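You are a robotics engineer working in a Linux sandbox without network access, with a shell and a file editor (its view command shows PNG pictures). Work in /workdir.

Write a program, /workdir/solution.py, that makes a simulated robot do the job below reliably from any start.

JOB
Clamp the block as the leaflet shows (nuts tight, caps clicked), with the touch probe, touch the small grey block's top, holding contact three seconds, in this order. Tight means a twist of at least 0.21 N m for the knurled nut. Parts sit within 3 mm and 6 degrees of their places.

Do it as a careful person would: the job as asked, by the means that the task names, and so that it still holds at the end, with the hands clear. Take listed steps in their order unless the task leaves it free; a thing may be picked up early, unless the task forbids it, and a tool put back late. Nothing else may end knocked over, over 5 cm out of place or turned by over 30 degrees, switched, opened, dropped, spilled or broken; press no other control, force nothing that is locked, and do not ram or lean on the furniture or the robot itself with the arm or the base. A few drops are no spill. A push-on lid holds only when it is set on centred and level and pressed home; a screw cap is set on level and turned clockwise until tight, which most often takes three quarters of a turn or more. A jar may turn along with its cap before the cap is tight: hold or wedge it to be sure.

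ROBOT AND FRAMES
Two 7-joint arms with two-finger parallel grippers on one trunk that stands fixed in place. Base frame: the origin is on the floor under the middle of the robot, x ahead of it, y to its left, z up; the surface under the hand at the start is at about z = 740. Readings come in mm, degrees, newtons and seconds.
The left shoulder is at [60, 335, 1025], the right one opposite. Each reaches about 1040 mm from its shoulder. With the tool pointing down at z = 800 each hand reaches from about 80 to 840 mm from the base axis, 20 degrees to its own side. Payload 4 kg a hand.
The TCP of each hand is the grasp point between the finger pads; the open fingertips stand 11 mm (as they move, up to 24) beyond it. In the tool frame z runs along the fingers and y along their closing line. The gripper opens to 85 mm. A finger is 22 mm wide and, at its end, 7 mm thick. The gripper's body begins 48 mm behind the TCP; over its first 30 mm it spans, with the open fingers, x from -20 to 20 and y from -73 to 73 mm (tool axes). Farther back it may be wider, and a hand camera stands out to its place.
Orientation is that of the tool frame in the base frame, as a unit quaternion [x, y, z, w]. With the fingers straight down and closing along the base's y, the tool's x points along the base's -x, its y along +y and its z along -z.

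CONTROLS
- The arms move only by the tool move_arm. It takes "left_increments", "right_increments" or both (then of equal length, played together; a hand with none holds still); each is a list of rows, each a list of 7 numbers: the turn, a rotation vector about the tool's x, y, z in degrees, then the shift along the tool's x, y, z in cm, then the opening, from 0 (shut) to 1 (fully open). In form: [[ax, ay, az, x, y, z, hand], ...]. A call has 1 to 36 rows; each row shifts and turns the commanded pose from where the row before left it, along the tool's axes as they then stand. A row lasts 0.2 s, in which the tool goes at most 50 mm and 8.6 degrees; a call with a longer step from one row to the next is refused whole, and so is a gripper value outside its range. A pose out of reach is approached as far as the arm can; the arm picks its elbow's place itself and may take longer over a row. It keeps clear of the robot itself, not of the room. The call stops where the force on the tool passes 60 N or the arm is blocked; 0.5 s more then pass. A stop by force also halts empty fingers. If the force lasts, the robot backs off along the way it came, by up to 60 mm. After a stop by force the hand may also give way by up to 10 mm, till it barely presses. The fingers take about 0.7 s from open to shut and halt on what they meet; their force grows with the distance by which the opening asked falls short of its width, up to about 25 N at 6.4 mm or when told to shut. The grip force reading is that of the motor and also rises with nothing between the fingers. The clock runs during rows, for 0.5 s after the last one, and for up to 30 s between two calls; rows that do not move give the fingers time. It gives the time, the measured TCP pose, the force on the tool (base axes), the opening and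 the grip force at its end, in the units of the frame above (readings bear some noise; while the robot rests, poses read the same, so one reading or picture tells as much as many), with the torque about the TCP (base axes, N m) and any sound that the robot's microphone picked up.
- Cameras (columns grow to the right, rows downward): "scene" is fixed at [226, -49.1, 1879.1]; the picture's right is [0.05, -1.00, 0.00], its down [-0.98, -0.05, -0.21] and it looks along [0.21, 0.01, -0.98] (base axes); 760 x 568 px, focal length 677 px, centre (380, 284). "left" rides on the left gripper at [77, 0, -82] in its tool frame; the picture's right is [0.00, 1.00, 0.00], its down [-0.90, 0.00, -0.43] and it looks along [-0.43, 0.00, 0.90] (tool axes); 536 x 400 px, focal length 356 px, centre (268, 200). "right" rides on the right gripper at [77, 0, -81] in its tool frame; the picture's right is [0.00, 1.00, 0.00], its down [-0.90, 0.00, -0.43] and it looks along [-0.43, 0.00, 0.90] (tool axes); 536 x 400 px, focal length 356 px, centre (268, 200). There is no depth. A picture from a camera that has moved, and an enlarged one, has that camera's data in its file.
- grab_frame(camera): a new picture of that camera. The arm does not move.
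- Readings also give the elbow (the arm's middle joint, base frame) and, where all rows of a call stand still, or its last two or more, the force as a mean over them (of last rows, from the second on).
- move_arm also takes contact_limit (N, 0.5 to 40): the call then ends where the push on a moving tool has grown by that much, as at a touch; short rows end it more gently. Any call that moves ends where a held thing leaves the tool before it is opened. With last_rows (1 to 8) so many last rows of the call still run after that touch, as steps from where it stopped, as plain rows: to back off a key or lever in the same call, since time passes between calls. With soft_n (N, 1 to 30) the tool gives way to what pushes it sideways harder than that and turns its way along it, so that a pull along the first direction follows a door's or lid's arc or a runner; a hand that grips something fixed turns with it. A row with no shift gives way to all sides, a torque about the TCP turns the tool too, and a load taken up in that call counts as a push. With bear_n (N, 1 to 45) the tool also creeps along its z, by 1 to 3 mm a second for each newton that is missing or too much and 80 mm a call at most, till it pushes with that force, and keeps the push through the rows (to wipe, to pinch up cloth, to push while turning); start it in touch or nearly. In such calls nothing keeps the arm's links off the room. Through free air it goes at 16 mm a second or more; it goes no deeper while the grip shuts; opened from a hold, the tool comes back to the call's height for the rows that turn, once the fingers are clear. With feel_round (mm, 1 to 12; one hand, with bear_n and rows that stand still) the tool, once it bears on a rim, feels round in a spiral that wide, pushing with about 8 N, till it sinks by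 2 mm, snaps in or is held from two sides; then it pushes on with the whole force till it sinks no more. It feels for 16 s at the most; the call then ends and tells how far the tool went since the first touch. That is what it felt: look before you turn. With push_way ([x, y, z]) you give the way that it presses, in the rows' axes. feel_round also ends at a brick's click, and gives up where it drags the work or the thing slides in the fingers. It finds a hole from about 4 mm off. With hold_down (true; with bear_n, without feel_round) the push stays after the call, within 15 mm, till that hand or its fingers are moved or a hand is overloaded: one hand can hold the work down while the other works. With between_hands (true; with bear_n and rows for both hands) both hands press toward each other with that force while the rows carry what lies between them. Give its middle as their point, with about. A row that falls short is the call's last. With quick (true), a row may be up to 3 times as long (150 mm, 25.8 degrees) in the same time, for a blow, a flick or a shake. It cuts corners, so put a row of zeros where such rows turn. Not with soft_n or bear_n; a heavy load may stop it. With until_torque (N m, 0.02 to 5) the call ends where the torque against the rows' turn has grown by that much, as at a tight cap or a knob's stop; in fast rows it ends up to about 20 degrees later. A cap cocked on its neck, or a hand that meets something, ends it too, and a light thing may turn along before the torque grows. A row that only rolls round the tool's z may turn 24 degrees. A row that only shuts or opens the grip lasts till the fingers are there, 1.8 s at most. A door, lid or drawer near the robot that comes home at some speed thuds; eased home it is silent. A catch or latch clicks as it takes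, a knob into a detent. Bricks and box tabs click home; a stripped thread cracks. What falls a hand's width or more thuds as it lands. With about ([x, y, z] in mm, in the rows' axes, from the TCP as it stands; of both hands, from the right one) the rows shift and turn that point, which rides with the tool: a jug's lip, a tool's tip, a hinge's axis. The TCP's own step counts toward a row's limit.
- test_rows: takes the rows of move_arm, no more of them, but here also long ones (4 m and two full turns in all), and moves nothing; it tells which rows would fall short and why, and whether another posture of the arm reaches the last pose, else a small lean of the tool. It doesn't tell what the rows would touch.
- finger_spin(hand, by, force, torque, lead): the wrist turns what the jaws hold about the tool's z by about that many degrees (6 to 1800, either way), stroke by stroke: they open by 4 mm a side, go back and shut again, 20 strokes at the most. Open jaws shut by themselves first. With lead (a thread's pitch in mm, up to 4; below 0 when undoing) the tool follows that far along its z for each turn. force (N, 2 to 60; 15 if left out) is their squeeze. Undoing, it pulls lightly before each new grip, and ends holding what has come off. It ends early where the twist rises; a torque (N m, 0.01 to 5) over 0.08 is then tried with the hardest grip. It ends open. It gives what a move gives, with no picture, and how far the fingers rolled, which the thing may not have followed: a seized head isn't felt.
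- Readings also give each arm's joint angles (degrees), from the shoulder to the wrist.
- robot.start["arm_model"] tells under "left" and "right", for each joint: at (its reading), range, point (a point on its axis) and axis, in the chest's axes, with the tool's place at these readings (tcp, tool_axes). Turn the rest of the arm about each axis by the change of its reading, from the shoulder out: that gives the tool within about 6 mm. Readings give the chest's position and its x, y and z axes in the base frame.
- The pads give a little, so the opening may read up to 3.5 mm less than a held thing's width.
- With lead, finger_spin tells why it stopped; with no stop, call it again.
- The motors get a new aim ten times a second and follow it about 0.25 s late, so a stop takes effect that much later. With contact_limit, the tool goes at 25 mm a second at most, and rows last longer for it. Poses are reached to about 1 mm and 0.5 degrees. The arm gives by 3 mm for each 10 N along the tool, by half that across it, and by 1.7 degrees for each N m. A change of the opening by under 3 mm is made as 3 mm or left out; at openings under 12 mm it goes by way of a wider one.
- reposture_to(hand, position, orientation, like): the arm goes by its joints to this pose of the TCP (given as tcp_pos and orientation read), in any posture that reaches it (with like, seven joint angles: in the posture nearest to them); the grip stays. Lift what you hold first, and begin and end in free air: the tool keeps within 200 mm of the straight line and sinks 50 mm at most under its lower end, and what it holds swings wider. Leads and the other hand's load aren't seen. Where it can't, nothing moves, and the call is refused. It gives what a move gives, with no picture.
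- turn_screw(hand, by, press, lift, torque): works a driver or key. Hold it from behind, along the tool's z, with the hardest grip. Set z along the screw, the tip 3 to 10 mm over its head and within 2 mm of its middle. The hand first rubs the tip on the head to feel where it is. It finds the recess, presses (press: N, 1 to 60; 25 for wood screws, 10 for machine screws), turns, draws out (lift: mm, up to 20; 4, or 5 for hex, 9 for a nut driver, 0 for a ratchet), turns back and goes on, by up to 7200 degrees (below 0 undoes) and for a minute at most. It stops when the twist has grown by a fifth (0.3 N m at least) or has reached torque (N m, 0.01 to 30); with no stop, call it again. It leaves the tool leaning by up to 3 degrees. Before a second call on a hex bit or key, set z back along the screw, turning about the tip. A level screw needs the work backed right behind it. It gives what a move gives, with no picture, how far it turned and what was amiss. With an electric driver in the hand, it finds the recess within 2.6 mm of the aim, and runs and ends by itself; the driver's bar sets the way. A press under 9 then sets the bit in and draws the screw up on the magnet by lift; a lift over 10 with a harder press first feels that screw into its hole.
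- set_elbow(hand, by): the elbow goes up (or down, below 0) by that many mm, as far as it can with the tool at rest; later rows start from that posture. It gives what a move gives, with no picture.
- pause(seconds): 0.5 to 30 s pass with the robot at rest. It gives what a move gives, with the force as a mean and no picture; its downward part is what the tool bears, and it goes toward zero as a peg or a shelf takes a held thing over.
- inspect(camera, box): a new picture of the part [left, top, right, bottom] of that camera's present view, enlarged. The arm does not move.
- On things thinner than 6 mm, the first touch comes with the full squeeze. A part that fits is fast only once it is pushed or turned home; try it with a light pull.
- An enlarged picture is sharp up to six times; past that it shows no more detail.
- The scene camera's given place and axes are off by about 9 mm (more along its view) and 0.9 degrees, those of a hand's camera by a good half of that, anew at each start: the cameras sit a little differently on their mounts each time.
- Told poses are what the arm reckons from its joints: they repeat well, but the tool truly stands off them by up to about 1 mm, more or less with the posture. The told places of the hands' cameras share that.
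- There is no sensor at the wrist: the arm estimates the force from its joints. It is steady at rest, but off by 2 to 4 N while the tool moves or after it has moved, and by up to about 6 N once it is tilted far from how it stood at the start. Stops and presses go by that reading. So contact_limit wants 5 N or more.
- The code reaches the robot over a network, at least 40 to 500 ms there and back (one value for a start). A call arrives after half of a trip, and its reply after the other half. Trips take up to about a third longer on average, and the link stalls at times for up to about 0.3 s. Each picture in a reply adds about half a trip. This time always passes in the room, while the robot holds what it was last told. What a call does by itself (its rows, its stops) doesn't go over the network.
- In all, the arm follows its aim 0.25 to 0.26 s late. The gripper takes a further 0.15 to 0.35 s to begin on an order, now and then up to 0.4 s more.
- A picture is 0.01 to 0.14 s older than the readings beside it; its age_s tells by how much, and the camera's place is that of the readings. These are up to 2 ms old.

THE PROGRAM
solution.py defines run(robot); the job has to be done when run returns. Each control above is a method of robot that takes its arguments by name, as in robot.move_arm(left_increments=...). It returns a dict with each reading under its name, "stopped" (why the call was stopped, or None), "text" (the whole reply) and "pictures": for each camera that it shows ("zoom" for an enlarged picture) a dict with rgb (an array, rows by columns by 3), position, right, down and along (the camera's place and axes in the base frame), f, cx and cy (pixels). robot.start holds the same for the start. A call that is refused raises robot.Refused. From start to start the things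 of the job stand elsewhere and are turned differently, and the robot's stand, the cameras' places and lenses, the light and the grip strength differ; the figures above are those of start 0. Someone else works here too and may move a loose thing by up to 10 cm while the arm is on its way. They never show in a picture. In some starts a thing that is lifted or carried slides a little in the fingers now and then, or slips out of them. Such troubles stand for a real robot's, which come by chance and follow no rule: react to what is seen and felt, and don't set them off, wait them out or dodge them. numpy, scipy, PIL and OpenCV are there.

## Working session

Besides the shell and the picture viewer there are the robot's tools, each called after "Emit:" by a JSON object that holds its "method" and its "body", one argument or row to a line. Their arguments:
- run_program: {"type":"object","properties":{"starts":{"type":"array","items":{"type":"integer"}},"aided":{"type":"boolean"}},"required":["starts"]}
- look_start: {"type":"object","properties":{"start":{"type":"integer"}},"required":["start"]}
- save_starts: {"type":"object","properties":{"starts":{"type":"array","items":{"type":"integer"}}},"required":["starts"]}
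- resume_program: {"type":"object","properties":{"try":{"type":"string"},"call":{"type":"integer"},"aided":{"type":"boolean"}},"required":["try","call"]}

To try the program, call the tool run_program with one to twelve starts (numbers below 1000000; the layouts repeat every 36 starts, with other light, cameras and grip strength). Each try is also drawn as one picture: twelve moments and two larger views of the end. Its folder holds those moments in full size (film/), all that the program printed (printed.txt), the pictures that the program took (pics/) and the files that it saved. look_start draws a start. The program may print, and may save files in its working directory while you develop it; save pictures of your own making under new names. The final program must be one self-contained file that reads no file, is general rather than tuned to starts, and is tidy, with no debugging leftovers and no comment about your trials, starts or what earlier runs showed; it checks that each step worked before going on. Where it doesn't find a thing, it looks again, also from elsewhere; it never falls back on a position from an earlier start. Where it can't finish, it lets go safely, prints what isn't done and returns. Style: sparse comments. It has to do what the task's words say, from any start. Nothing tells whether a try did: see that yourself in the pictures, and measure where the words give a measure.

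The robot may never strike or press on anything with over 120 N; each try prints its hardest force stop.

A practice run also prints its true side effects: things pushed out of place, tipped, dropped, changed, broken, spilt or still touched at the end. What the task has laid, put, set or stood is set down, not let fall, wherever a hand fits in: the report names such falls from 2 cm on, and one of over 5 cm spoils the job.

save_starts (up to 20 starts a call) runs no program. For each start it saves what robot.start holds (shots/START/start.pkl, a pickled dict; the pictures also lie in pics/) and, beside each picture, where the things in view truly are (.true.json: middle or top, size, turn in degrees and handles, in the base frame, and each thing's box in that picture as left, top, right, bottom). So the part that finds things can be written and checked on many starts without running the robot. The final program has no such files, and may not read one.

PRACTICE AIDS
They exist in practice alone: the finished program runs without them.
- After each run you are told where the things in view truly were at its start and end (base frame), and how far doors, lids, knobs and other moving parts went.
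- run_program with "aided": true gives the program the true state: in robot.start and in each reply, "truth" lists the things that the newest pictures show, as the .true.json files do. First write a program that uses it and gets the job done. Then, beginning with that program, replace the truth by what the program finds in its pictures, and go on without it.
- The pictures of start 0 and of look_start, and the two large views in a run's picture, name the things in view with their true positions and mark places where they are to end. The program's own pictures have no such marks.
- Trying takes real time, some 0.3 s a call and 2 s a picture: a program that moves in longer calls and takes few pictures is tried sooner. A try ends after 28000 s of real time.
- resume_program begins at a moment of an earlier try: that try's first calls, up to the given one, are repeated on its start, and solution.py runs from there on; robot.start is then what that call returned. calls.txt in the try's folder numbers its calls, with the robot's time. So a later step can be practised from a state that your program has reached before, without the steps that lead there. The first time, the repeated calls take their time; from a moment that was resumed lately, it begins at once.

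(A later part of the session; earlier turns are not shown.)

```bash
cd /workdir && cat src/a_geom.py src/b_shapes.py src/c_view.py
```

```text
"""Builds the clamping fixture from its leaflet, then touches the block with the probe.

Lengths are in mm and angles in degrees. A pose is a 4 x 4 matrix in the base frame.
"""
import itertools
from collections import namedtuple
from functools import cached_property, lru_cache

import cv2
import numpy as np
from scipy import ndimage
from scipy.optimize import least_squares
from scipy.spatial import ConvexHull
from scipy.spatial.transform import Rotation

X, Y, Z = np.eye(3)
SIDES = ("left", "right")


def unit(v):
    return v / max(np.linalg.norm(v), 1e-12)


def turn(axis, degrees):
    x, y, z = unit(np.asarray(axis, float))
    k = np.array([[0, -z, y], [z, 0, -x], [-y, x, 0]])
    a = np.radians(degrees)
    return np.eye(3) + np.sin(a) * k + (1 - np.cos(a)) * k @ k


def from_rotvec(degrees):
    return turn(degrees, np.linalg.norm(degrees))


def to_rotvec(rot):
    v = np.array([rot[2, 1] - rot[1, 2], rot[0, 2] - rot[2, 0], rot[1, 0] - rot[0, 1]]) / 2
    cos = (np.trace(rot) - 1) / 2
    if cos < -0.9:
        return Rotation.from_matrix(rot).as_rotvec(degrees=True)
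    return unit(v) * np.degrees(np.arctan2(np.linalg.norm(v), cos))


def angle(a, b):
    return np.degrees(np.arccos(np.clip(unit(a) @ unit(b), -1, 1)))


def swing(a, b):
    """The shortest rotation that takes direction a to direction b."""
    axis = np.cross(a, b)
    if np.linalg.norm(axis) < 1e-9:
        axis = np.cross(a, X if abs(unit(a)[0]) < 0.9 else Y)
    return turn(axis, angle(a, b))


def pose(position=(0, 0, 0), rot=np.eye(3)):
    m = np.eye(4)
    m[:3, :3], m[:3, 3] = rot, position
    return m


def inverse(m):
    return pose(-m[:3, :3].T @ m[:3, 3], m[:3, :3].T)


def apply(m, points):
    return np.asarray(points, float) @ m[:3, :3].T + m[:3, 3]


def shifted(m, by):
    return pose(m[:3, 3] + by, m[:3, :3])


def nudge(six):
    return pose(six[:3], from_rotvec(np.asarray(six[3:6])))


def blend(a, b, share):
    rot = from_rotvec(share * to_rotvec(b[:3, :3] @ a[:3, :3].T)) @ a[:3, :3]
    return pose(a[:3, 3] + share * (b[:3, 3] - a[:3, 3]), rot)


def apart(a, b):
    return np.linalg.norm(a[:3, 3] - b[:3, 3]), np.linalg.norm(to_rotvec(a[:3, :3] @ b[:3, :3].T))


def heading(v):
    return np.degrees(np.arctan2(v[1], v[0]))


def wrap(degrees, period=360):
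    return (degrees + period / 2) % period - period / 2


def circle(count):
    a = np.arange(count) * 2 * np.pi / count
    return np.c_[np.cos(a), np.sin(a), np.zeros(count)]


def downward(yaw):
    """Fingers straight down; yaw is the heading of the side that carries the camera."""
    return turn(Z, yaw) @ np.diag([1.0, -1.0, -1.0])



# ---------------------------------------------------------------- shapes

class Piece:
    """A convex solid of one colour."""

    def __init__(self, colour, corners):
        self.colour, self.corners = colour, corners
        self.hull = ConvexHull(corners)
        self.planes = np.unique(self.hull.equations.round(5), axis=0)

    def edge_samples(self, spacing):
        """Rows of point, direction, the normals on both sides and length."""
        rows = []
        for i, neighbours in enumerate(self.hull.neighbors):
            for k, j in enumerate(neighbours):
                one, other = self.hull.equations[[i, j], :3]
                if j > i and one @ other < 0.9999:
                    a, b = self.corners[np.delete(self.hull.simplices[i], k)]
                    length = np.linalg.norm(b - a)
                    count = max(1, round(length / spacing))
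                    rows += [np.r_[a + (b - a) * (n + 0.5) / count, (b - a) / length, one, other, length / count]
                             for n in range(count)]
        return np.array(rows)

    def face_samples(self, spacing):
        """Rows of point and normal, spread evenly over the surface."""
        a, b, c = self.corners[self.hull.simplices].transpose(1, 0, 2)
        total = np.cumsum(np.linalg.norm(np.cross(b - a, c - a), axis=1) / 2)
        face = np.searchsorted(total, np.arange(spacing ** 2 / 2, total[-1], spacing ** 2))
        shares = np.arange(1, len(face) + 1)[:, None] * [0.7549, 0.5698] % 1
        shares = np.where(shares.sum(1, keepdims=True) > 1, 1 - shares, shares)
        points = a[face] + shares[:, :1] * (b - a)[face] + shares[:, 1:] * (c - a)[face]
        return np.c_[points, self.hull.equations[face, :3]]

    def blocks(self, points, eye):
        """Which of the lines from points to eye pass through the piece."""
        outside = points @ self.planes[:, :3].T + self.planes[:, 3] + 0.02
        rate = (eye - points) @ self.planes[:, :3].T + 1e-9
        share = -outside / rate
        return np.where(rate < 0, share, 0).max(1) < np.where(rate > 0, share, 1).min(1)


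def lathe(colour, *profile, at=(0, 0, 0), sides=24):
    """A round piece from pairs of height and radius."""
    return Piece(colour, np.concatenate([circle(sides) * radius + Z * z + at for z, radius in profile]))


def box(colour, x, y, z):
    return Piece(colour, np.array(list(itertools.product(x, y, z)), float))


def prism(colour, section, y):
    """A piece whose section in x and z is drawn out along y."""
    return Piece(colour, np.array([(x, side, z) for x, z in section for side in y], float))


def mouth(z, radius, at=(0, 0, 0)):
    """The opening of a bore, as a film on the face at height z."""
    return lathe(None, (z - 0.06, radius), (z + 0.06, radius), at=at, sides=16)


class Shape:
    """A kind of thing, as it stands when it is assembled; turns is its symmetry about z (0 if round)."""

    def __init__(self, name, pieces, turns=0, spacing=3.0):
        self.name, self.pieces, self.turns, self.spacing = name, pieces, turns, spacing
        self.solids = [piece for piece in pieces if piece.colour]
        self.corners = np.concatenate([piece.corners for piece in self.solids])
        self.middle = (self.corners.min(0) + self.corners.max(0)) / 2
        self.radius = np.linalg.norm(self.corners - self.middle, axis=1).max()
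        self.height = self.corners[:, 2].max()
        self.colours = list(dict.fromkeys(piece.colour for piece in self.solids))

    @cached_property
    def edges(self):
        return np.concatenate([piece.edge_samples(self.spacing) for piece in self.pieces])

    @cached_property
    def faces(self):
        rows = [piece.face_samples(1.3 * self.spacing) for piece in self.solids]
        return np.concatenate([np.c_[r, np.full(len(r), self.colours.index(piece.colour))]
                               for r, piece in zip(rows, self.solids)])

    def distance(self, points):
        """About how far points are outside the shape; below 0 inside."""
        return np.min([(points @ piece.planes[:, :3].T + piece.planes[:, 3]).max(1) for piece in self.solids], 0)

    def blocks(self, points, eye):
        return np.any([piece.blocks(points, eye) for piece in self.pieces], 0)

    def seen_from(self, eye):
        """The edge samples that an eye sees, each with a weight, and the face samples."""
        sight = eye - self.edges[:, :3]
        one, other = self.edges[:, 6:9], self.edges[:, 9:12]
        fronts = (np.sum(sight * one, 1) > 0).astype(int) + (np.sum(sight * other, 1) > 0)
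        bend = 1 - np.sum(one * other, 1)
        edges = np.c_[self.edges, np.where(fronts == 1, 1, np.minimum(bend, 0.8))]
        edges = edges[((fronts == 1) | ((fronts == 2) & (bend > 0.2))) & (edges[:, 12] > 0.3)]
        faces = self.faces[np.sum((eye - self.faces[:, :3]) * self.faces[:, 3:6], 1) > 0]
        if len(self.pieces) > 1:
            clear = ~self.blocks(np.r_[edges[:, :3], faces[:, :3]], eye)
            edges, faces = edges[clear[:len(edges)]], faces[clear[len(edges):]]
        return edges, faces

    @lru_cache(maxsize=20000)
    def seen_along(self, direction):
        """As seen_from, for a rounded direction."""
        return self.seen_from(self.middle + 400 * unit(np.array(direction) + [0.01, 0.02, 0.03]))


class Thing:
    """A shape at a pose; match (up to 1) and score tell how well the pictures bear it out.

    failed lists the closing lines with which a hand did not get hold of it.
    """

    def __init__(self, shape, where):
        self.shape, self.pose, self.match, self.score = shape, where, 1.0, 0.0
        self.examined, self.failed = False, []

    @cached_property
    def middle(self):
        return apply(self.pose, self.shape.middle)

    @property
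    def corners(self):
        return apply(self.pose, self.shape.corners)

    @property
    def tilt(self):
        return angle(self.pose[:3, 2], Z)

    def distance(self, point):
        return self.shape.distance(apply(inverse(self.pose), point)[None])[0]

    def blocks(self, points, eye):
        back = inverse(self.pose)
        return self.shape.blocks(apply(back, points), apply(back, eye))


BENCH_Z = 740.0
PLATE_THICKNESS = 18.0
PITCH = 35.0
HOLE_RADIUS = 5.3
HOLES = np.array([(i * PITCH, j * PITCH, 0) for i in range(-2, 3) for j in range(-3, 4) if (i, abs(j)) != (0, 2)])
STUD_HEIGHT = 58.0
STEM_LENGTH = 15.0
RACK_HOLES = [(-73, y, 0) for y in (-69, -23, 23, 69)] + [(-27, y, 0) for y in (-69, -23)]
RACK_PEGS = [(21, y, 0) for y in (-69, -23, 23, 69)] + [(-27, y, 0) for y in (23, 69)]

PLATE = Shape("fixture plate", [box("steel", (-90, 90), (-125, 125), (-PLATE_THICKNESS, 0)),
                                box("steel", (-12, 12), (-147, 147), (-PLATE_THICKNESS, -10))], 2, 12)
HOLE = Shape("hole", [lathe("black", (-0.1, HOLE_RADIUS), (0, HOLE_RADIUS), sides=12)])
STUD = Shape("stud", [lathe("steel", (0, 4), (STUD_HEIGHT - 0.9, 4), (STUD_HEIGHT, 3.1), sides=16)], 0, 4)
RACK = Shape("parts rack", [box("grey", (-88, 88), (-86, 86), (0, 18))]
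             + [mouth(18, HOLE_RADIUS, at) for at in RACK_HOLES], 1, 12)
PEG = Shape("peg", [lathe("steel", (0, 3.5), (16, 3.5), sides=8)])
BOSS = Shape("boss", [lathe("steel", (0, 7.5), (7, 7.5), sides=12)])
RAILS = Shape("rail rack", [box("grey", (-72, 72), (-64, 64), (0, 4))]
              + [box("grey", (-68, 68), (y - 3.5, y + 3.5), (4, 12)) for y in (-20, 20)], 2, 10)
HOLDER = Shape("probe holder", [lathe("grey", (0, 30), (6.5, 30)), lathe("grey", (6.5, 19), (54, 19)), mouth(54, 14)], 0, 7)
CAN = Shape("can", [lathe("pale", (0, 28), (96, 28)), mouth(96, 24)], 0, 7)

PIN = Shape("locating pin", [lathe("black", (0, 4), (1.1, 5), (STEM_LENGTH, 5)),
                             lathe("black", (STEM_LENGTH, 8), (35, 8), (41, 6))])
POST = Shape("heel post", [lathe("red", (0, 3.7), (1.3, 5), (STEM_LENGTH, 5)),
                           lathe("red", (STEM_LENGTH, 9), (15.5, 9.5), (26.2, 9.5), (26.7, 9))])
BUSH = Shape("brass bush", [lathe("brass", (0, 8.3), (0.5, 8.8), (10.9, 8.8), (11.4, 8.3)), mouth(0, 5), mouth(11.4, 5)])
WASHER = Shape("washer", [lathe("steel", (0, 10.9), (0.4, 11.3), (3.6, 11.3), (4, 10.9)), mouth(0, 5), mouth(4, 5)])
NUT = Shape("knurled nut", [lathe("black", (0, 8.7), (6, 8.7)), lathe("black", (6, 15.2), (15.4, 15.2), (16, 14.6)),
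                            mouth(0, 5.1), mouth(16, 5.1)], 0, 4)
CAP = Shape("spatter cap", [lathe("yellow", (0, 8), (13, 8), (16, 5)), mouth(0, 6)])
STRAP = Shape("strap clamp", [prism("blue", [(-46, 0), (-46, 11.8), (14, 11.8), (32, 3.8), (32, 0)], (-11, 11)),
                              mouth(0, 4.9), mouth(11.8, 4.9)], 1, 5)
COPPER = Shape("copper plate", [box("copper", (-60, 60), (-26, 26), (0, 6))], 2, 7)
BLOCK = Shape("grey block", [box("grey", (-60, 60), (-25.8, 25.8), (0, 6)), box("grey", (-20, 20), (-10, 10), (6, 40)),
                             box("grey", (-13.4, 13.4), (-7.3, 7.3), (40, 54)), box("grey", (-20, 20), (-10, 10), (54, 62))], 2, 7)
PROBE = Shape("touch probe", [lathe("copper", (0, 1.8), (24.5, 12), (30, 12)), lathe("black", (30, 12.7), (98, 12.7)),
                              box("yellow", (-12.6, 12.6), (-16.6, 16.6), (98, 122.4))], 2, 6)


# ---------------------------------------------------------------- pictures

HUES = {"red": (6, 18, 0.3), "copper": (44, 16, 0.22), "gold": (77, 15, 0.25), "blue": (232, 35, 0.2)}
SHADED = {"yellow": "gold", "brass": "gold", "steel": "pale", "grey": "pale"}


def ramp(values, low, high):
    return np.clip((values - low) / (high - low), 0, 1)


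def mat_tone(rgb):
    """The logarithm of the green mat's colour in a picture, which sets white balance and exposure."""
    tone = np.log(cv2.blur(np.asarray(rgb, np.float32), (7, 7)) + 4).reshape(-1, 3)
    green = tone[:, 1] - (tone[:, 0] + tone[:, 2]) / 2
    likely = tone[(green > 0.06) & (green < 0.2) & (tone[:, 0] - tone[:, 1] < -0.02) & (tone[:, 1] > 4)]
    return np.median(likely if len(likely) else tone, 0)


class View:
    """A picture with its camera; fix (on the mount) and shift (in the room) correct the told camera.

    free is 0 where the picture shows the hand or a thing that is already known, and plain is 1 where it shows
    the furniture.
    """

    def __init__(self, picture, fix=np.eye(4), shift=np.zeros(3), mat=None):
        self.rgb = np.ascontiguousarray(picture["rgb"], np.uint8)
        axes = np.array([picture["right"], picture["down"], picture["along"]], float).T
        u, _, vt = np.linalg.svd(axes)
        self.told = pose(picture["position"], u @ vt)
        self.f = float(picture["f"])
        self.centre = np.array([picture["cx"], picture["cy"]], float) - 0.5
        self.size = np.array(self.rgb.shape[1::-1])
        self.free = np.ones(self.rgb.shape[:2], np.float32)
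        self.plain = np.zeros(self.rgb.shape[:2], np.float32)
        self.softness = 0.7 if self.f < 500 else 1.0
        self.mat = mat
        self.correct(fix, shift)

    def correct(self, fix, shift=np.zeros(3)):
        self.pose = shifted(self.told @ fix, shift)
        self.eye = self.pose[:3, 3]

    def resampled(self, factor, corner, size):
        move = np.array([[factor, 0, -corner[0]], [0, factor, -corner[1]]])
        rgb = self.rgb if factor > 0.8 else cv2.GaussianBlur(self.rgb, (0, 0), 0.4 / factor)
        right, down, along = self.pose[:3, :3].T
        cx, cy = self.centre * factor - corner + 0.5
        part = View(dict(rgb=cv2.warpAffine(rgb, move, size, borderMode=cv2.BORDER_REPLICATE), position=self.eye,
                         right=right, down=down, along=along, f=self.f * factor, cx=cx, cy=cy), mat=self.mat)
        part.free, part.plain = (cv2.warpAffine(mask, move, size) for mask in (self.free, self.plain))
        part.softness = max(0.7, self.softness * factor)
        return part

    def halved(self):
        return self.resampled(0.5, np.zeros(2), self.size // 2)

    def around(self, point, radius, scale=np.inf):
        """The part of the picture round a point, with at most scale pixels to the mm."""
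        factor = min(1.0, scale / self.scale(point))
        half = 1.25 * radius * self.scale(point) * factor + 5
        low = np.floor(np.clip(self.project(point) * factor - half, -4, self.size * factor - 4))
        high = np.ceil(np.clip(self.project(point) * factor + half, low + 8, self.size * factor + 4))
        return self.resampled(factor, low, (high - low).astype(int))

    def project(self, points):
        local = (np.asarray(points, float) - self.eye) @ self.pose[:3, :3]
        return self.centre + self.f * local[..., :2] / np.maximum(local[..., 2:], 1.0)

    def ray(self, pixels):
        flat = (np.asarray(pixels, float) - self.centre) / self.f
        return np.concatenate([flat, np.ones_like(flat[..., :1])], -1) @ self.pose[:3, :3].T

    def at_height(self, pixels, z):
        rays = self.ray(pixels)
        return self.eye + rays * (z - self.eye[2]) / rays[..., 2:]

    def scale(self, points):
        return self.f / np.maximum((points - self.eye) @ self.pose[:3, 2], 1.0)

    def sample(self, pixels, image):
        grid = np.asarray(pixels, np.float32)
        if grid.size == 0:
            return np.zeros(grid.shape[:-1] + image.shape[2:], np.float32)
        values = cv2.remap(image, grid if grid.ndim == 3 else grid.reshape(1, -1, 2), None, cv2.INTER_LINEAR)
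        return values.reshape(grid.shape[:-1] + image.shape[2:])

    def shows(self, pixels):
        return self.sample(pixels, self.free) > 0.99

    def level(self, image, grid, z):
        """An image laid out on a grid at height z."""
        axes = np.c_[Y * grid.step, X * grid.step, np.r_[grid.low, z] - self.eye]
        lens = np.array([[self.f, 0, self.centre[0]], [0, self.f, self.centre[1]], [0, 0, 1]])
        return cv2.warpPerspective(image, lens @ self.pose[:3, :3].T @ axes, grid.shape[::-1],
                                   flags=cv2.INTER_LINEAR | cv2.WARP_INVERSE_MAP)

    def outline(self, things, grow=0):
        """A mask of the things' silhouettes."""
        mask = np.zeros(self.free.shape, np.uint8)
        for thing in things:
            for piece in thing.shape.solids:
                corners = apply(thing.pose, piece.corners)
                if self.scale(corners).min() < self.f / 5:
                    pixels = np.clip(self.project(corners), -3000, 3000)
                    cv2.fillConvexPoly(mask, cv2.convexHull(np.round(pixels * 8).astype(np.int32)), 1, shift=3)
        return cv2.dilate(mask, disc(grow).astype(np.uint8)) > 0

    @cached_property
    def light(self):
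        return cv2.transform(self.rgb.astype(np.float32), np.full((1, 3), 1 / 3))

    @cached_property
    def contrast(self):
        """Lightness and two hues, weighted so that a step in any of them counts alike."""
        mix = np.array([[1 / 3, 1 / 3, 1 / 3], [1, -1, 0], [0, -1, 1]], np.float32)
        return cv2.transform(cv2.GaussianBlur(cv2.log(self.rgb + np.float32(25)), (0, 0), 0.6), mix)

    def edge_ways(self, blur):
        """Cosine and sine of twice each pixel's edge direction, near 0 where there is no edge."""
        dx, dy = (cv2.Sobel(self.contrast, -1, *order, scale=1 / 8) for order in ((1, 0), (0, 1)))
        xx, yy, xy = (cv2.GaussianBlur(cv2.transform(a * b, np.ones((1, 3))), (0, 0), blur)
                      for a, b in ((dx, dx), (dy, dy), (dx, dy)))
        return np.array([xx - yy, 2 * xy]) / (xx + yy + 0.05 ** 2)

    @cached_property
    def tones(self):
        """Lightness against the mat; redness, yellowness and vividness against neutral grey; hue; greenness."""
        logs = cv2.split(cv2.log(cv2.GaussianBlur(self.rgb + np.float32(4), (0, 0), 0.7)))
        r, g, b = (channel - float(mat) for channel, mat in zip(logs, self.mat))
        red, yellow = r - g - 0.11, g - b + 0.10
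        vivid, hue = cv2.cartToPolar(red, yellow, angleInDegrees=True)
        return (r + g + b) / 3, red, yellow, vivid, hue, ramp(yellow - red, 0.05, 0.15) * ramp(red, 0.0, -0.05)

    def likeness(self, colour):
        """How well each pixel fits a named colour, from 0 to 1."""
        light, red, yellow, vivid, hue, green = self.tones
        if colour in HUES:
            middle, width, least = HUES[colour]
            return ramp(np.abs(wrap(hue - middle)), 1.3 * width, 0.6 * width) * ramp(vivid, 0.7 * least, 1.2 * least)
        if colour in ("brass", "yellow"):
            pure = ramp(vivid + 0.55 * light, 0.68, 0.92)
            return self.likeness("gold") * (0.35 + 0.65 * (pure if colour == "yellow" else 1 - pure))
        pale = ramp(vivid, 0.3, 0.2)
        if colour == "pale":
            return pale * (1 - 0.6 * green)
        if colour == "black":
            return ramp(vivid, 0.45, 0.3) * np.maximum(ramp(light, -0.75, -1.15), (1 - green) * ramp(light, -0.1, -0.3))
        if colour == "grey":
            return pale * np.maximum((1 - green) * ramp(light, 0.45, 0.25), ramp(light, -0.6, -0.9))
        if colour == "steel":
            return pale * (1 - green) * ramp(light, -0.45, 0.1)
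        if colour == "paper":
            return pale * ramp(yellow, 0.02, 0.06) * ramp(red, -0.04, 0.0) * ramp(light, -0.1, 0.05)
        wood = ramp(np.abs(hue - 56), 16, 10) * ramp(vivid, 0.25, 0.35) * ramp(light, 0.4, 0.2)
        return np.maximum(green * ramp(vivid, 0.35, 0.25) * ramp(light, -1.0, -0.7), wood)

    def evidence(self, colour):
        """From 1 where a thing of this colour shows to -1 where none can be."""
        return (self.likeness(colour) * (2 - self.plain * (colour in ("black", "grey"))) - 1) * self.free


def strike(views, things, grow=1):
    for view in views:
        view.free[view.outline(things, grow)] = 0


def disc(radius):
    n = int(np.ceil(radius))
    y, x = np.mgrid[-n:n + 1, -n:n + 1]
    return (np.hypot(x, y) <= radius).astype(np.float32)


class Grid:
    """A level raster over the bench; rows run along x and columns along y."""

    def __init__(self, low, high, step):
        self.low, self.step = np.array(low, float), step
        self.shape = tuple(np.ceil((np.array(high) - self.low) / step).astype(int))

    def points(self, z):
        cells = np.stack(np.indices(self.shape), -1)
        return np.concatenate([self.low + cells * self.step, np.full(self.shape + (1,), z)], -1)

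    def cell(self, xy):
        return (np.asarray(xy)[..., :2] - self.low) / self.step

    def place(self, cell):
        return self.low + np.asarray(cell) * self.step
```

```bash
cd /workdir && cat src/c_zrelief.py src/d_plate.py src/e_fit.py
```

```text
class Relief:
    """The height of the highest thing over each cell of a grid."""

    def __init__(self, things, grid):
        self.grid, self.heights = grid, np.full(grid.shape, BENCH_Z, np.float32)
        for thing in things:
            for piece in thing.shape.solids:
                self.add(piece, thing.pose)

    def add(self, piece, where):
        corners = apply(where, piece.corners)
        cells = self.grid.cell(corners)
        low = np.maximum(np.floor(cells.min(0)).astype(int), 0)
        high = np.minimum(np.ceil(cells.max(0)).astype(int) + 1, self.grid.shape)
        if np.any(high <= low):
            return
        inside = np.zeros(high - low, np.uint8)
        cv2.fillConvexPoly(inside, cv2.convexHull(np.round((cells - low)[:, ::-1] * 16).astype(np.int32)), 1, shift=4)
        x, y = (self.grid.low[k] + np.arange(low[k], high[k]) * self.grid.step for k in (0, 1))
        top = np.full(inside.shape, corners[:, 2].max())
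        for a, b, c, d in piece.planes @ inverse(where):
            if c > 0.15:
                top = np.minimum(top, (-d - a * x[:, None] - b * y) / c)
        patch = self.heights[low[0]:high[0], low[1]:high[1]]
        np.maximum(patch, top, out=patch, where=inside > 0)

    def drill(self, holes):
        for hole in holes:
            column, row = np.round(self.grid.cell(hole[:3, 3])[::-1] * 16).astype(int)
            cv2.circle(self.heights, (column, row), int(16 * HOLE_RADIUS / self.grid.step), BENCH_Z, -1, shift=4)
        return self

    def widened(self, by):
        """The relief with everything on it wider by so many mm; below 0, narrower."""
        other = Relief([], self.grid)
        other.heights = (cv2.dilate if by > 0 else cv2.erode)(self.heights, disc(abs(by) / self.grid.step + 0.3).astype(np.uint8))
        return other

    def at(self, points):
        rows, columns = (np.clip(((points[..., k] - self.grid.low[k]) / self.grid.step + 0.5).astype(int), 0, self.grid.shape[k] - 1)
                         for k in (0, 1))
        return self.heights[rows, columns]

    def above(self, points):
        """How far the lowest of the points is above the relief."""
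        return (points[..., 2] - self.at(points)).min(-1)

    def under(self, thing):
        """How far a thing would have to sink to rest on the relief."""
        return self.above(apply(thing.pose, thing.shape.edges[:, :3]))

# ---------------------------------------------------------------- the fixture plate

def dark_spots(view, grid, z):
    """How much each cell of a level grid looks like a hole, from 0 to 1."""
    light = np.log(view.level(view.light, grid, z) + 8)
    wide, core = disc(8 / grid.step).astype(np.uint8), disc(3 / grid.step)
    depth = cv2.filter2D(cv2.morphologyEx(light, cv2.MORPH_CLOSE, wide) - light, -1, core / core.sum())
    return np.clip(depth, 0, 0.6) / 0.6 * cv2.erode(view.level(view.free, grid, z), wide)


def find_plate(view):
    """The plate's pose from the lattice of its holes, and the share of holes that agree."""
    z = BENCH_Z + PLATE_THICKNESS
    grid = Grid((200, -500), (950, 600), 2.0)
    dark = dark_spots(view, grid, z)
    dark = (dark + cv2.dilate(dark, np.ones((3, 3), np.uint8))) / 2
    between = np.array([(i * PITCH, j * PITCH, 0) for i in np.arange(-1.5, 2) for j in np.arange(-2.5, 3)])
    n = int(130 / grid.step)
    best = (-1, None)
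    for yaw in np.arange(-30, 30.1, 1.5):
        lattice = np.zeros((2 * n + 1, 2 * n + 1), np.float32)
        for spots, weight in ((HOLES, 1), (between, -1)):
            cells = np.round(spots @ turn(Z, yaw).T / grid.step).astype(int) + n
            lattice[cells[:, 0], cells[:, 1]] = weight / len(HOLES)
        score = cv2.filter2D(dark, -1, lattice, borderType=cv2.BORDER_CONSTANT)
        cell = np.unravel_index(score.argmax(), score.shape)
        if score[cell] > best[0]:
            best = (score[cell], pose([*grid.place(cell), z], turn(Z, yaw)))
    return best[1], best[0]


def snap_to_lattice(view, plate):
    """The plate's pose moved by less than half a pitch so that it meets the holes of this view."""
    grid = Grid(plate[:2, 3] - 160, plate[:2, 3] + 160, 1.0)
    dark = dark_spots(view, grid, plate[2, 3])
    moves = np.array([(i, j, 0) for i in range(-16, 17) for j in range(-16, 17)])
    best = (-1, plate)
    for yaw in (0, -1, 1, -2, 2):
        guess = plate @ pose(rot=turn(Z, yaw))
        cells = np.round(grid.cell(apply(guess, HOLES) + moves[:, None])).astype(int)
        score = dark[cells[..., 0], cells[..., 1]].sum(1)
        if score.max() > best[0] + 0.1:
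            best = (score.max(), shifted(guess, moves[score > score.max() - 0.2].mean(0)))
    return best[1]


def hole_pixel(view, centre):
    """Where the rim of the hole near centre is in the picture, or None if it is covered."""
    spokes, radii = circle(24), np.arange(2.0, 9.01, 0.125)
    for _ in range(3):
        pixels = view.project(centre + spokes[:, None] * radii[:, None])
        if not view.shows(pixels).all():
            return None
        profile = view.sample(pixels, view.light)
        slope = ndimage.gaussian_filter1d(profile, 5 / max(view.scale(centre), 1), axis=1, order=1)
        weight = np.maximum(slope - 0.6 * slope.max(1, keepdims=True), 0) + 1e-9
        rim = weight @ radii / weight.sum(1)
        fit = np.linalg.lstsq(np.c_[spokes[:, :2], np.ones(24)], rim, rcond=None)[0]
        centre = centre + [fit[0], fit[1], 0]
    rough = np.abs(rim - np.c_[spokes[:, :2], np.ones(24)] @ fit).max()
    if rough > 0.6 or abs(fit[2] - HOLE_RADIUS) > 0.8 or profile[:, :8].mean() > 0.75 * profile[:, -8:].mean():
        return None
    return view.project(centre)


def plate_holes(view, plate):
    found = [(hole, hole_pixel(view, apply(plate, hole))) for hole in HOLES]
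    found = [(hole, pixel) for hole, pixel in found if pixel is not None]
    return np.array([f[0] for f in found]).reshape(-1, 3), np.array([f[1] for f in found]).reshape(-1, 2)


def calibrate(views, plate):
    """The camera's correction on its mount and the plate's pose, from views of the plate's holes."""
    state = np.r_[np.zeros(6), plate[:3, 3], heading(plate[:3, 0])]
    for first in (True, False):
        seen = []
        for view in views:
            view.correct(nudge(state[:6]))
            guess = pose(state[6:9], turn(Z, state[9]))
            holes, pixels = plate_holes(view, snap_to_lattice(view, guess) if first else guess)
            if len(holes) >= 6:
                seen.append((view, holes, pixels))
        if len(seen) < 4:
            return None

        def residuals(x):
            fix, where, out = nudge(x[:6]), pose(x[6:9], turn(Z, x[9])), [0.02 * x[:3]]
            for view, holes, pixels in seen:
                view.correct(fix)
                out.append(((view.project(apply(where, holes)) - pixels) / view.scale(x[6:9])).ravel())
            return np.concatenate(out)
        result = least_squares(residuals, state, loss="soft_l1", f_scale=0.4)
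        state = result.x
    if np.std(result.fun) > 0.7:
        return None
    return nudge(state[:6]), pose(state[6:9], turn(Z, state[9]))



def plate_error(view, plate):
    """How far from its place the plate's holes appear in a view, or None if too few show."""
    holes, pixels = plate_holes(view, plate)
    if len(holes) < 3:
        return None
    points = apply(plate, holes)

    def residuals(move):
        return np.r_[((view.project(points + move) - pixels) / view.scale(points)[:, None]).ravel(), 0.2 * move[2]]
    return least_squares(residuals, np.zeros(3), loss="soft_l1", f_scale=0.2).x


# ---------------------------------------------------------------- fitting shapes to pictures

LOOSE = (20, 20, 20, 30, 30, 30)
LEVEL = (20, 20, 20, 0, 0, 30)
STANDING = (20, 20, 0.03, 0, 0, 30)


def edge_lines(view, where, edges):
    """Points, pixels, picture normals and lengths as seen, of edge samples."""
    points = apply(where, edges[:, :3])
    pixels = view.project(points)
    along = view.project(points + 0.1 * edges[:, 3:6] @ where[:3, :3].T) - pixels
    size = np.linalg.norm(along, axis=1) + 1e-9
    normals = along[:, ::-1] * [1, -1] / size[:, None]
    return points, pixels, normals, edges[:, 12] * size * 10 / view.scale(points)


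def unhidden(points, view, others):
    clear = view.shows(view.project(points))
    if others and len(points):
        centre = points.mean(0)
        sight, spread = unit(centre - view.eye), np.linalg.norm(points - centre, axis=1).max()
        middles = np.array([other.middle for other in others]) - view.eye
        for other, off in zip(others, np.linalg.norm(np.cross(middles, sight), axis=1)):
            if off < other.shape.radius + spread:
                clear &= ~other.blocks(points - 0.7 * sight, view.eye)
    return clear


def edge_offsets(view, pixels, normals, reach, soft):
    """For each edge sample, how many pixels along its normal the picture's edge lies, and its strength."""
    step = max(0.5, reach / 12)
    span = np.arange(-np.ceil(reach / step) - 3, np.ceil(reach / step) + 4) * step
    profile = view.sample(pixels[:, None] + normals[:, None] * span[:, None], view.contrast)
    slope = ndimage.gaussian_filter1d(profile, max(1.0, soft / step), axis=1, order=1)
    strength = np.linalg.norm(slope, axis=2) * max(step, soft)
    inner = strength[:, 1:-1]
    peaks = (inner >= strength[:, :-2]) & (inner > strength[:, 2:])
    worth = peaks * inner * np.exp(-(span[1:-1] / reach) ** 2)
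    at, rows = worth.argmax(1) + 1, np.arange(len(pixels))
    before, top, after = strength[rows, at - 1], strength[rows, at], strength[rows, at + 1]
    shift = np.clip(0.5 * (before - after) / np.minimum(before - 2 * top + after, -1e-6), -0.5, 0.5)
    return span[at] + shift * step, top * peaks[rows, at - 1]


def refine(thing, views, others=(), reaches=(3, 2, 1.2, 0.7, 0.5), slack=LOOSE, axes=np.eye(3)):
    """The pose that lays the thing's edges on those of the pictures.

    slack tells how far its middle may go along the given axes and how far it may turn about them.
    """
    shape, where, moved = thing.shape, thing.pose, np.zeros(6)
    prior = 1 / np.maximum(slack, 1e-3) ** 2
    views = [view.around(thing.middle, shape.radius + 8) for view in views]
    for reach in reaches:
        middle, rows = apply(where, shape.middle), []
        for view in views:
            edges = shape.seen_from(apply(inverse(where), view.eye))[0]
            points, pixels, normals, lengths = edge_lines(view, where, edges)
            scale = view.scale(middle)
            offsets, strength = edge_offsets(view, pixels, normals, max(2.0, reach * scale), view.softness)
            planes = np.c_[normals, np.sum(normals * (view.centre - pixels), 1) / view.f] @ view.pose[:3, :3].T
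            error = 0.1 + 0.5 / scale
            weights = unhidden(points, view, others) * lengths * edges[:, 13] / shape.spacing / (1 + (0.03 / (strength + 1e-6)) ** 2)
            rows.append(np.c_[planes @ axes, np.radians(np.cross(points - middle, planes)) @ axes,
                              offsets / view.scale(points), weights / error ** 2,
                              np.full(len(points), max(0.4 * reach, 0.6 / scale))])
        rows = np.concatenate(rows)
        jacobian, offsets, weights, tolerance = rows[:, :6], *rows[:, 6:].T
        step = np.zeros(6)
        for widen in (2, 1.4, 1, 1):
            trust = weights / (1 + ((offsets - jacobian @ step) / (widen * tolerance)) ** 2) ** 2 / 4
            step = np.linalg.solve(jacobian.T * trust @ jacobian + np.diag(prior),
                                   jacobian.T @ (trust * offsets) - prior * moved)
        moved += step
        where = pose(middle + axes @ step[:3], from_rotvec(axes @ step[3:])) @ shifted(where, -middle)
    return Thing(shape, where)


class Witness:
    """One picture's evidence for a shape near a point, with edges blurred for a search in steps of that many mm.

    Of a shaded thing, as between the fingers, the lightness tells nothing.
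    """

    WAYS = np.array([[np.cos(a), np.sin(a)] for a in np.arange(8) * np.pi / 4], np.float32)

    def __init__(self, view, shape, point, reach, step=0.0, shaded=False):
        self.shape, self.rough = shape, step > 0
        self.view = view = view.around(point, shape.radius + reach, 2.4 / step if step else min(2.0, 90 / shape.radius))
        ways = view.edge_ways(max(0.7, 0.7 * step * view.scale(point)))
        edges = (np.tensordot(self.WAYS, ways, 1) - np.float32(0.3)) * view.free
        colours = [SHADED.get(colour, colour) for colour in shape.colours] if shaded else shape.colours
        layers = np.concatenate([edges, [view.evidence(colour) for colour in colours], [view.free]])
        self.margin = int(2 * reach * view.scale(point)) + 2
        self.layers = np.pad(layers, [(0, 0)] + [(2 * self.margin,) * 2] * 2)

    def template(self, where, others=()):
        """For the shape at where: its middle, and the layers, places and weights of its samples."""
        view, shape = self.view, self.shape
        middle = apply(where, shape.middle)
        sight = unit(view.eye - middle) @ where[:3, :3]
        edges, faces = (shape.seen_along(tuple(np.round(sight * 8))) if self.rough
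                        else shape.seen_from(apply(inverse(where), view.eye)))
        if others:
            edges, faces = (rows[unhidden(apply(where, rows[:, :3]), view, others)] for rows in (edges, faces))
        _, pixels, normals, lengths = edge_lines(view, where, edges)
        ways = np.round(np.arctan2(normals[:, 1], normals[:, 0]) * 8 / np.pi) % 8
        areas = np.maximum(faces[:, 3:6] @ sight, 0) * 2.5 * shape.spacing ** 2 / shape.radius
        pixels = np.concatenate([pixels, view.project(apply(where, faces[:, :3]))])
        pixels = np.round(np.clip(pixels, -self.margin, view.size + self.margin - 1)) + 2 * self.margin
        return (middle, np.concatenate([ways, 8 + faces[:, 6]]).astype(int), (pixels @ [1, self.layers.shape[2]]).astype(int),
                np.concatenate([lengths * edges[:, 13], areas]).astype(np.float32))

    def weigh(self, where, moves):
        """The evidence, in mm of edge, for the shape at where shifted by each of the moves."""
        middle, layers, places, weights = self.template(where)
        shifts = np.round(np.clip(self.view.project(middle + moves) - self.view.project(middle), -self.margin, self.margin))
        shifts, same = np.unique((shifts @ [1, self.layers.shape[2]]).astype(int), return_inverse=True)
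        return (self.layers.take(layers * self.layers[0].size + places + shifts[:, None]) @ weights)[same]

    def verdict(self, where, others):
        """The evidence for the shape at where, and the most there could be."""
        _, layers, places, weights = self.template(where, others)
        return (self.layers.take(layers * self.layers[0].size + places) @ weights,
                self.layers[-1].take(places) @ (weights * np.where(layers < 8, 0.7, 1)))


def best_views(views, point, radius, count):
    """The views that show most of the place round point, from ways as different as can be."""
    rim = point + radius * np.r_[circle(8), [[0, 0, 0]] * 4]
    worth = {view: view.shows(view.project(rim)).mean() * min(view.scale(point), 2) ** 0.5 for view in views}
    chosen = []
    while len(chosen) < count and worth and max(worth.values()) > 0.1:
        chosen.append(max(worth, key=worth.get))
        del worth[chosen[-1]]
        for view in worth:
            worth[view] *= min(1, 0.3 + angle(view.eye - point, chosen[-1].eye - point) / 30)
    return chosen


def judge(thing, witnesses, others=()):
    score, most = np.sum([witness.verdict(thing.pose, others) for witness in witnesses], 0)
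    thing.match, thing.score = score / (most + thing.shape.radius), score / len(witnesses)
    return thing


def scan(shape, views, point, rotations, spread, step):
    """For each rotation the best place for the shape's middle near point, the likeliest first."""
    witnesses = [Witness(view, shape, point, max(spread) + 2, step) for view in views]
    moves = np.array(list(itertools.product(*[np.arange(-(r // step), r // step + 1) * step for r in spread])))
    found = []
    for rot in rotations:
        where = pose(point - rot @ shape.middle, rot)
        score = sum(witness.weigh(where, moves) for witness in witnesses) / len(views)
        found.append(Thing(shape, shifted(where, moves[score.argmax()])))
        found[-1].score = score.max()
    return sorted(found, key=lambda thing: -thing.score)


def levelled(thing):
    """The thing turned about its middle so that its z is plumb."""
    up = Z if thing.tilt < 90 else -Z
    return Thing(thing.shape, pose(thing.middle, swing(thing.pose[:3, 2], up)) @ shifted(thing.pose, -thing.middle))


def polish(guesses, views, tries, ground, others=(), reach=4.0):
    """The best of some unlike guesses once they are refined; a thing is likelier to stand level and to rest on the ground."""
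    shape, fits = guesses[0].shape, []
    witnesses = [Witness(view, shape, guesses[0].middle, 16) for view in views]
    parts = [witness.view for witness in witnesses]
    reaches = np.array([1, 0.7, 0.5, 0.35, 0.25]) * reach

    def enter(thing, bonus):
        judge(thing, witnesses, others)
        credit = bonus - 0.04 * np.clip(abs(ground.under(thing)) - 1.5, 0, 8)
        thing.score += credit * abs(thing.score)
        thing.match += credit * abs(thing.match)
        fits.append(thing)
    for _ in range(tries):
        if guesses:
            guess = guesses[0]
            guesses = [other for other in guesses if turned(shape, other.pose, guess.pose) > 32]
            if abs(guess.pose[2, 2]) > 0.85:
                level = refine(levelled(guess), parts, others, reaches[:3], LEVEL)
                drop = ground.under(level)
                if abs(drop) < 9:
                    enter(refine(Thing(shape, shifted(level.pose, -drop * Z)), parts, others, reaches[1:], STANDING), 0.08)
                if abs(drop) > 2:
                    enter(level, 0.04)
            if abs(guess.pose[2, 2]) < 0.999 or shape.turns:
                enter(refine(guess, parts, others, reaches), 0.0)
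    return max(fits, key=lambda thing: thing.score)


def turned(shape, one, other):
    """The angle between two poses of a shape, its symmetries aside."""
    if shape.turns == 0:
        between = angle(one[:3, 2], other[:3, 2])
        return min(between, 180 - between) if shape in (BUSH, WASHER) else between
    return min(apart(one @ pose(rot=turn(Z, 360 * k / shape.turns)), other)[1] for k in range(shape.turns))


@lru_cache(maxsize=None)
def attitudes(shape):
    """Rotations from which a fit finds any way that the shape may lie."""
    if shape is PROBE:
        return [turn(Z, yaw) @ turn(Y, 90 + pitch) @ turn(Z, roll)
                for yaw in range(0, 360, 12) for pitch in (0, -15, 15) for roll in (0, 90)]
    if shape.turns:
        leans = [np.eye(3)] + [turn(axis, 13 * way) for axis in (X, Y) for way in (-1, 1)] * (shape in (BLOCK, STRAP))
        return [turn(Z, yaw) @ lean for yaw in range(0, 360 // shape.turns, 10) for lean in leans]
    rings = [(0, 1), (25, 8), (48, 14), (72, 20), (90, 24), (110, 16), (132, 12), (155, 8), (180, 1)]
    rings = rings[:{HOLDER: 1, BUSH: 5, WASHER: 3}.get(shape)]
    return [turn(Z, 360 * k / count) @ turn(Y, tilt) for tilt, count in rings for k in range(count)]
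```

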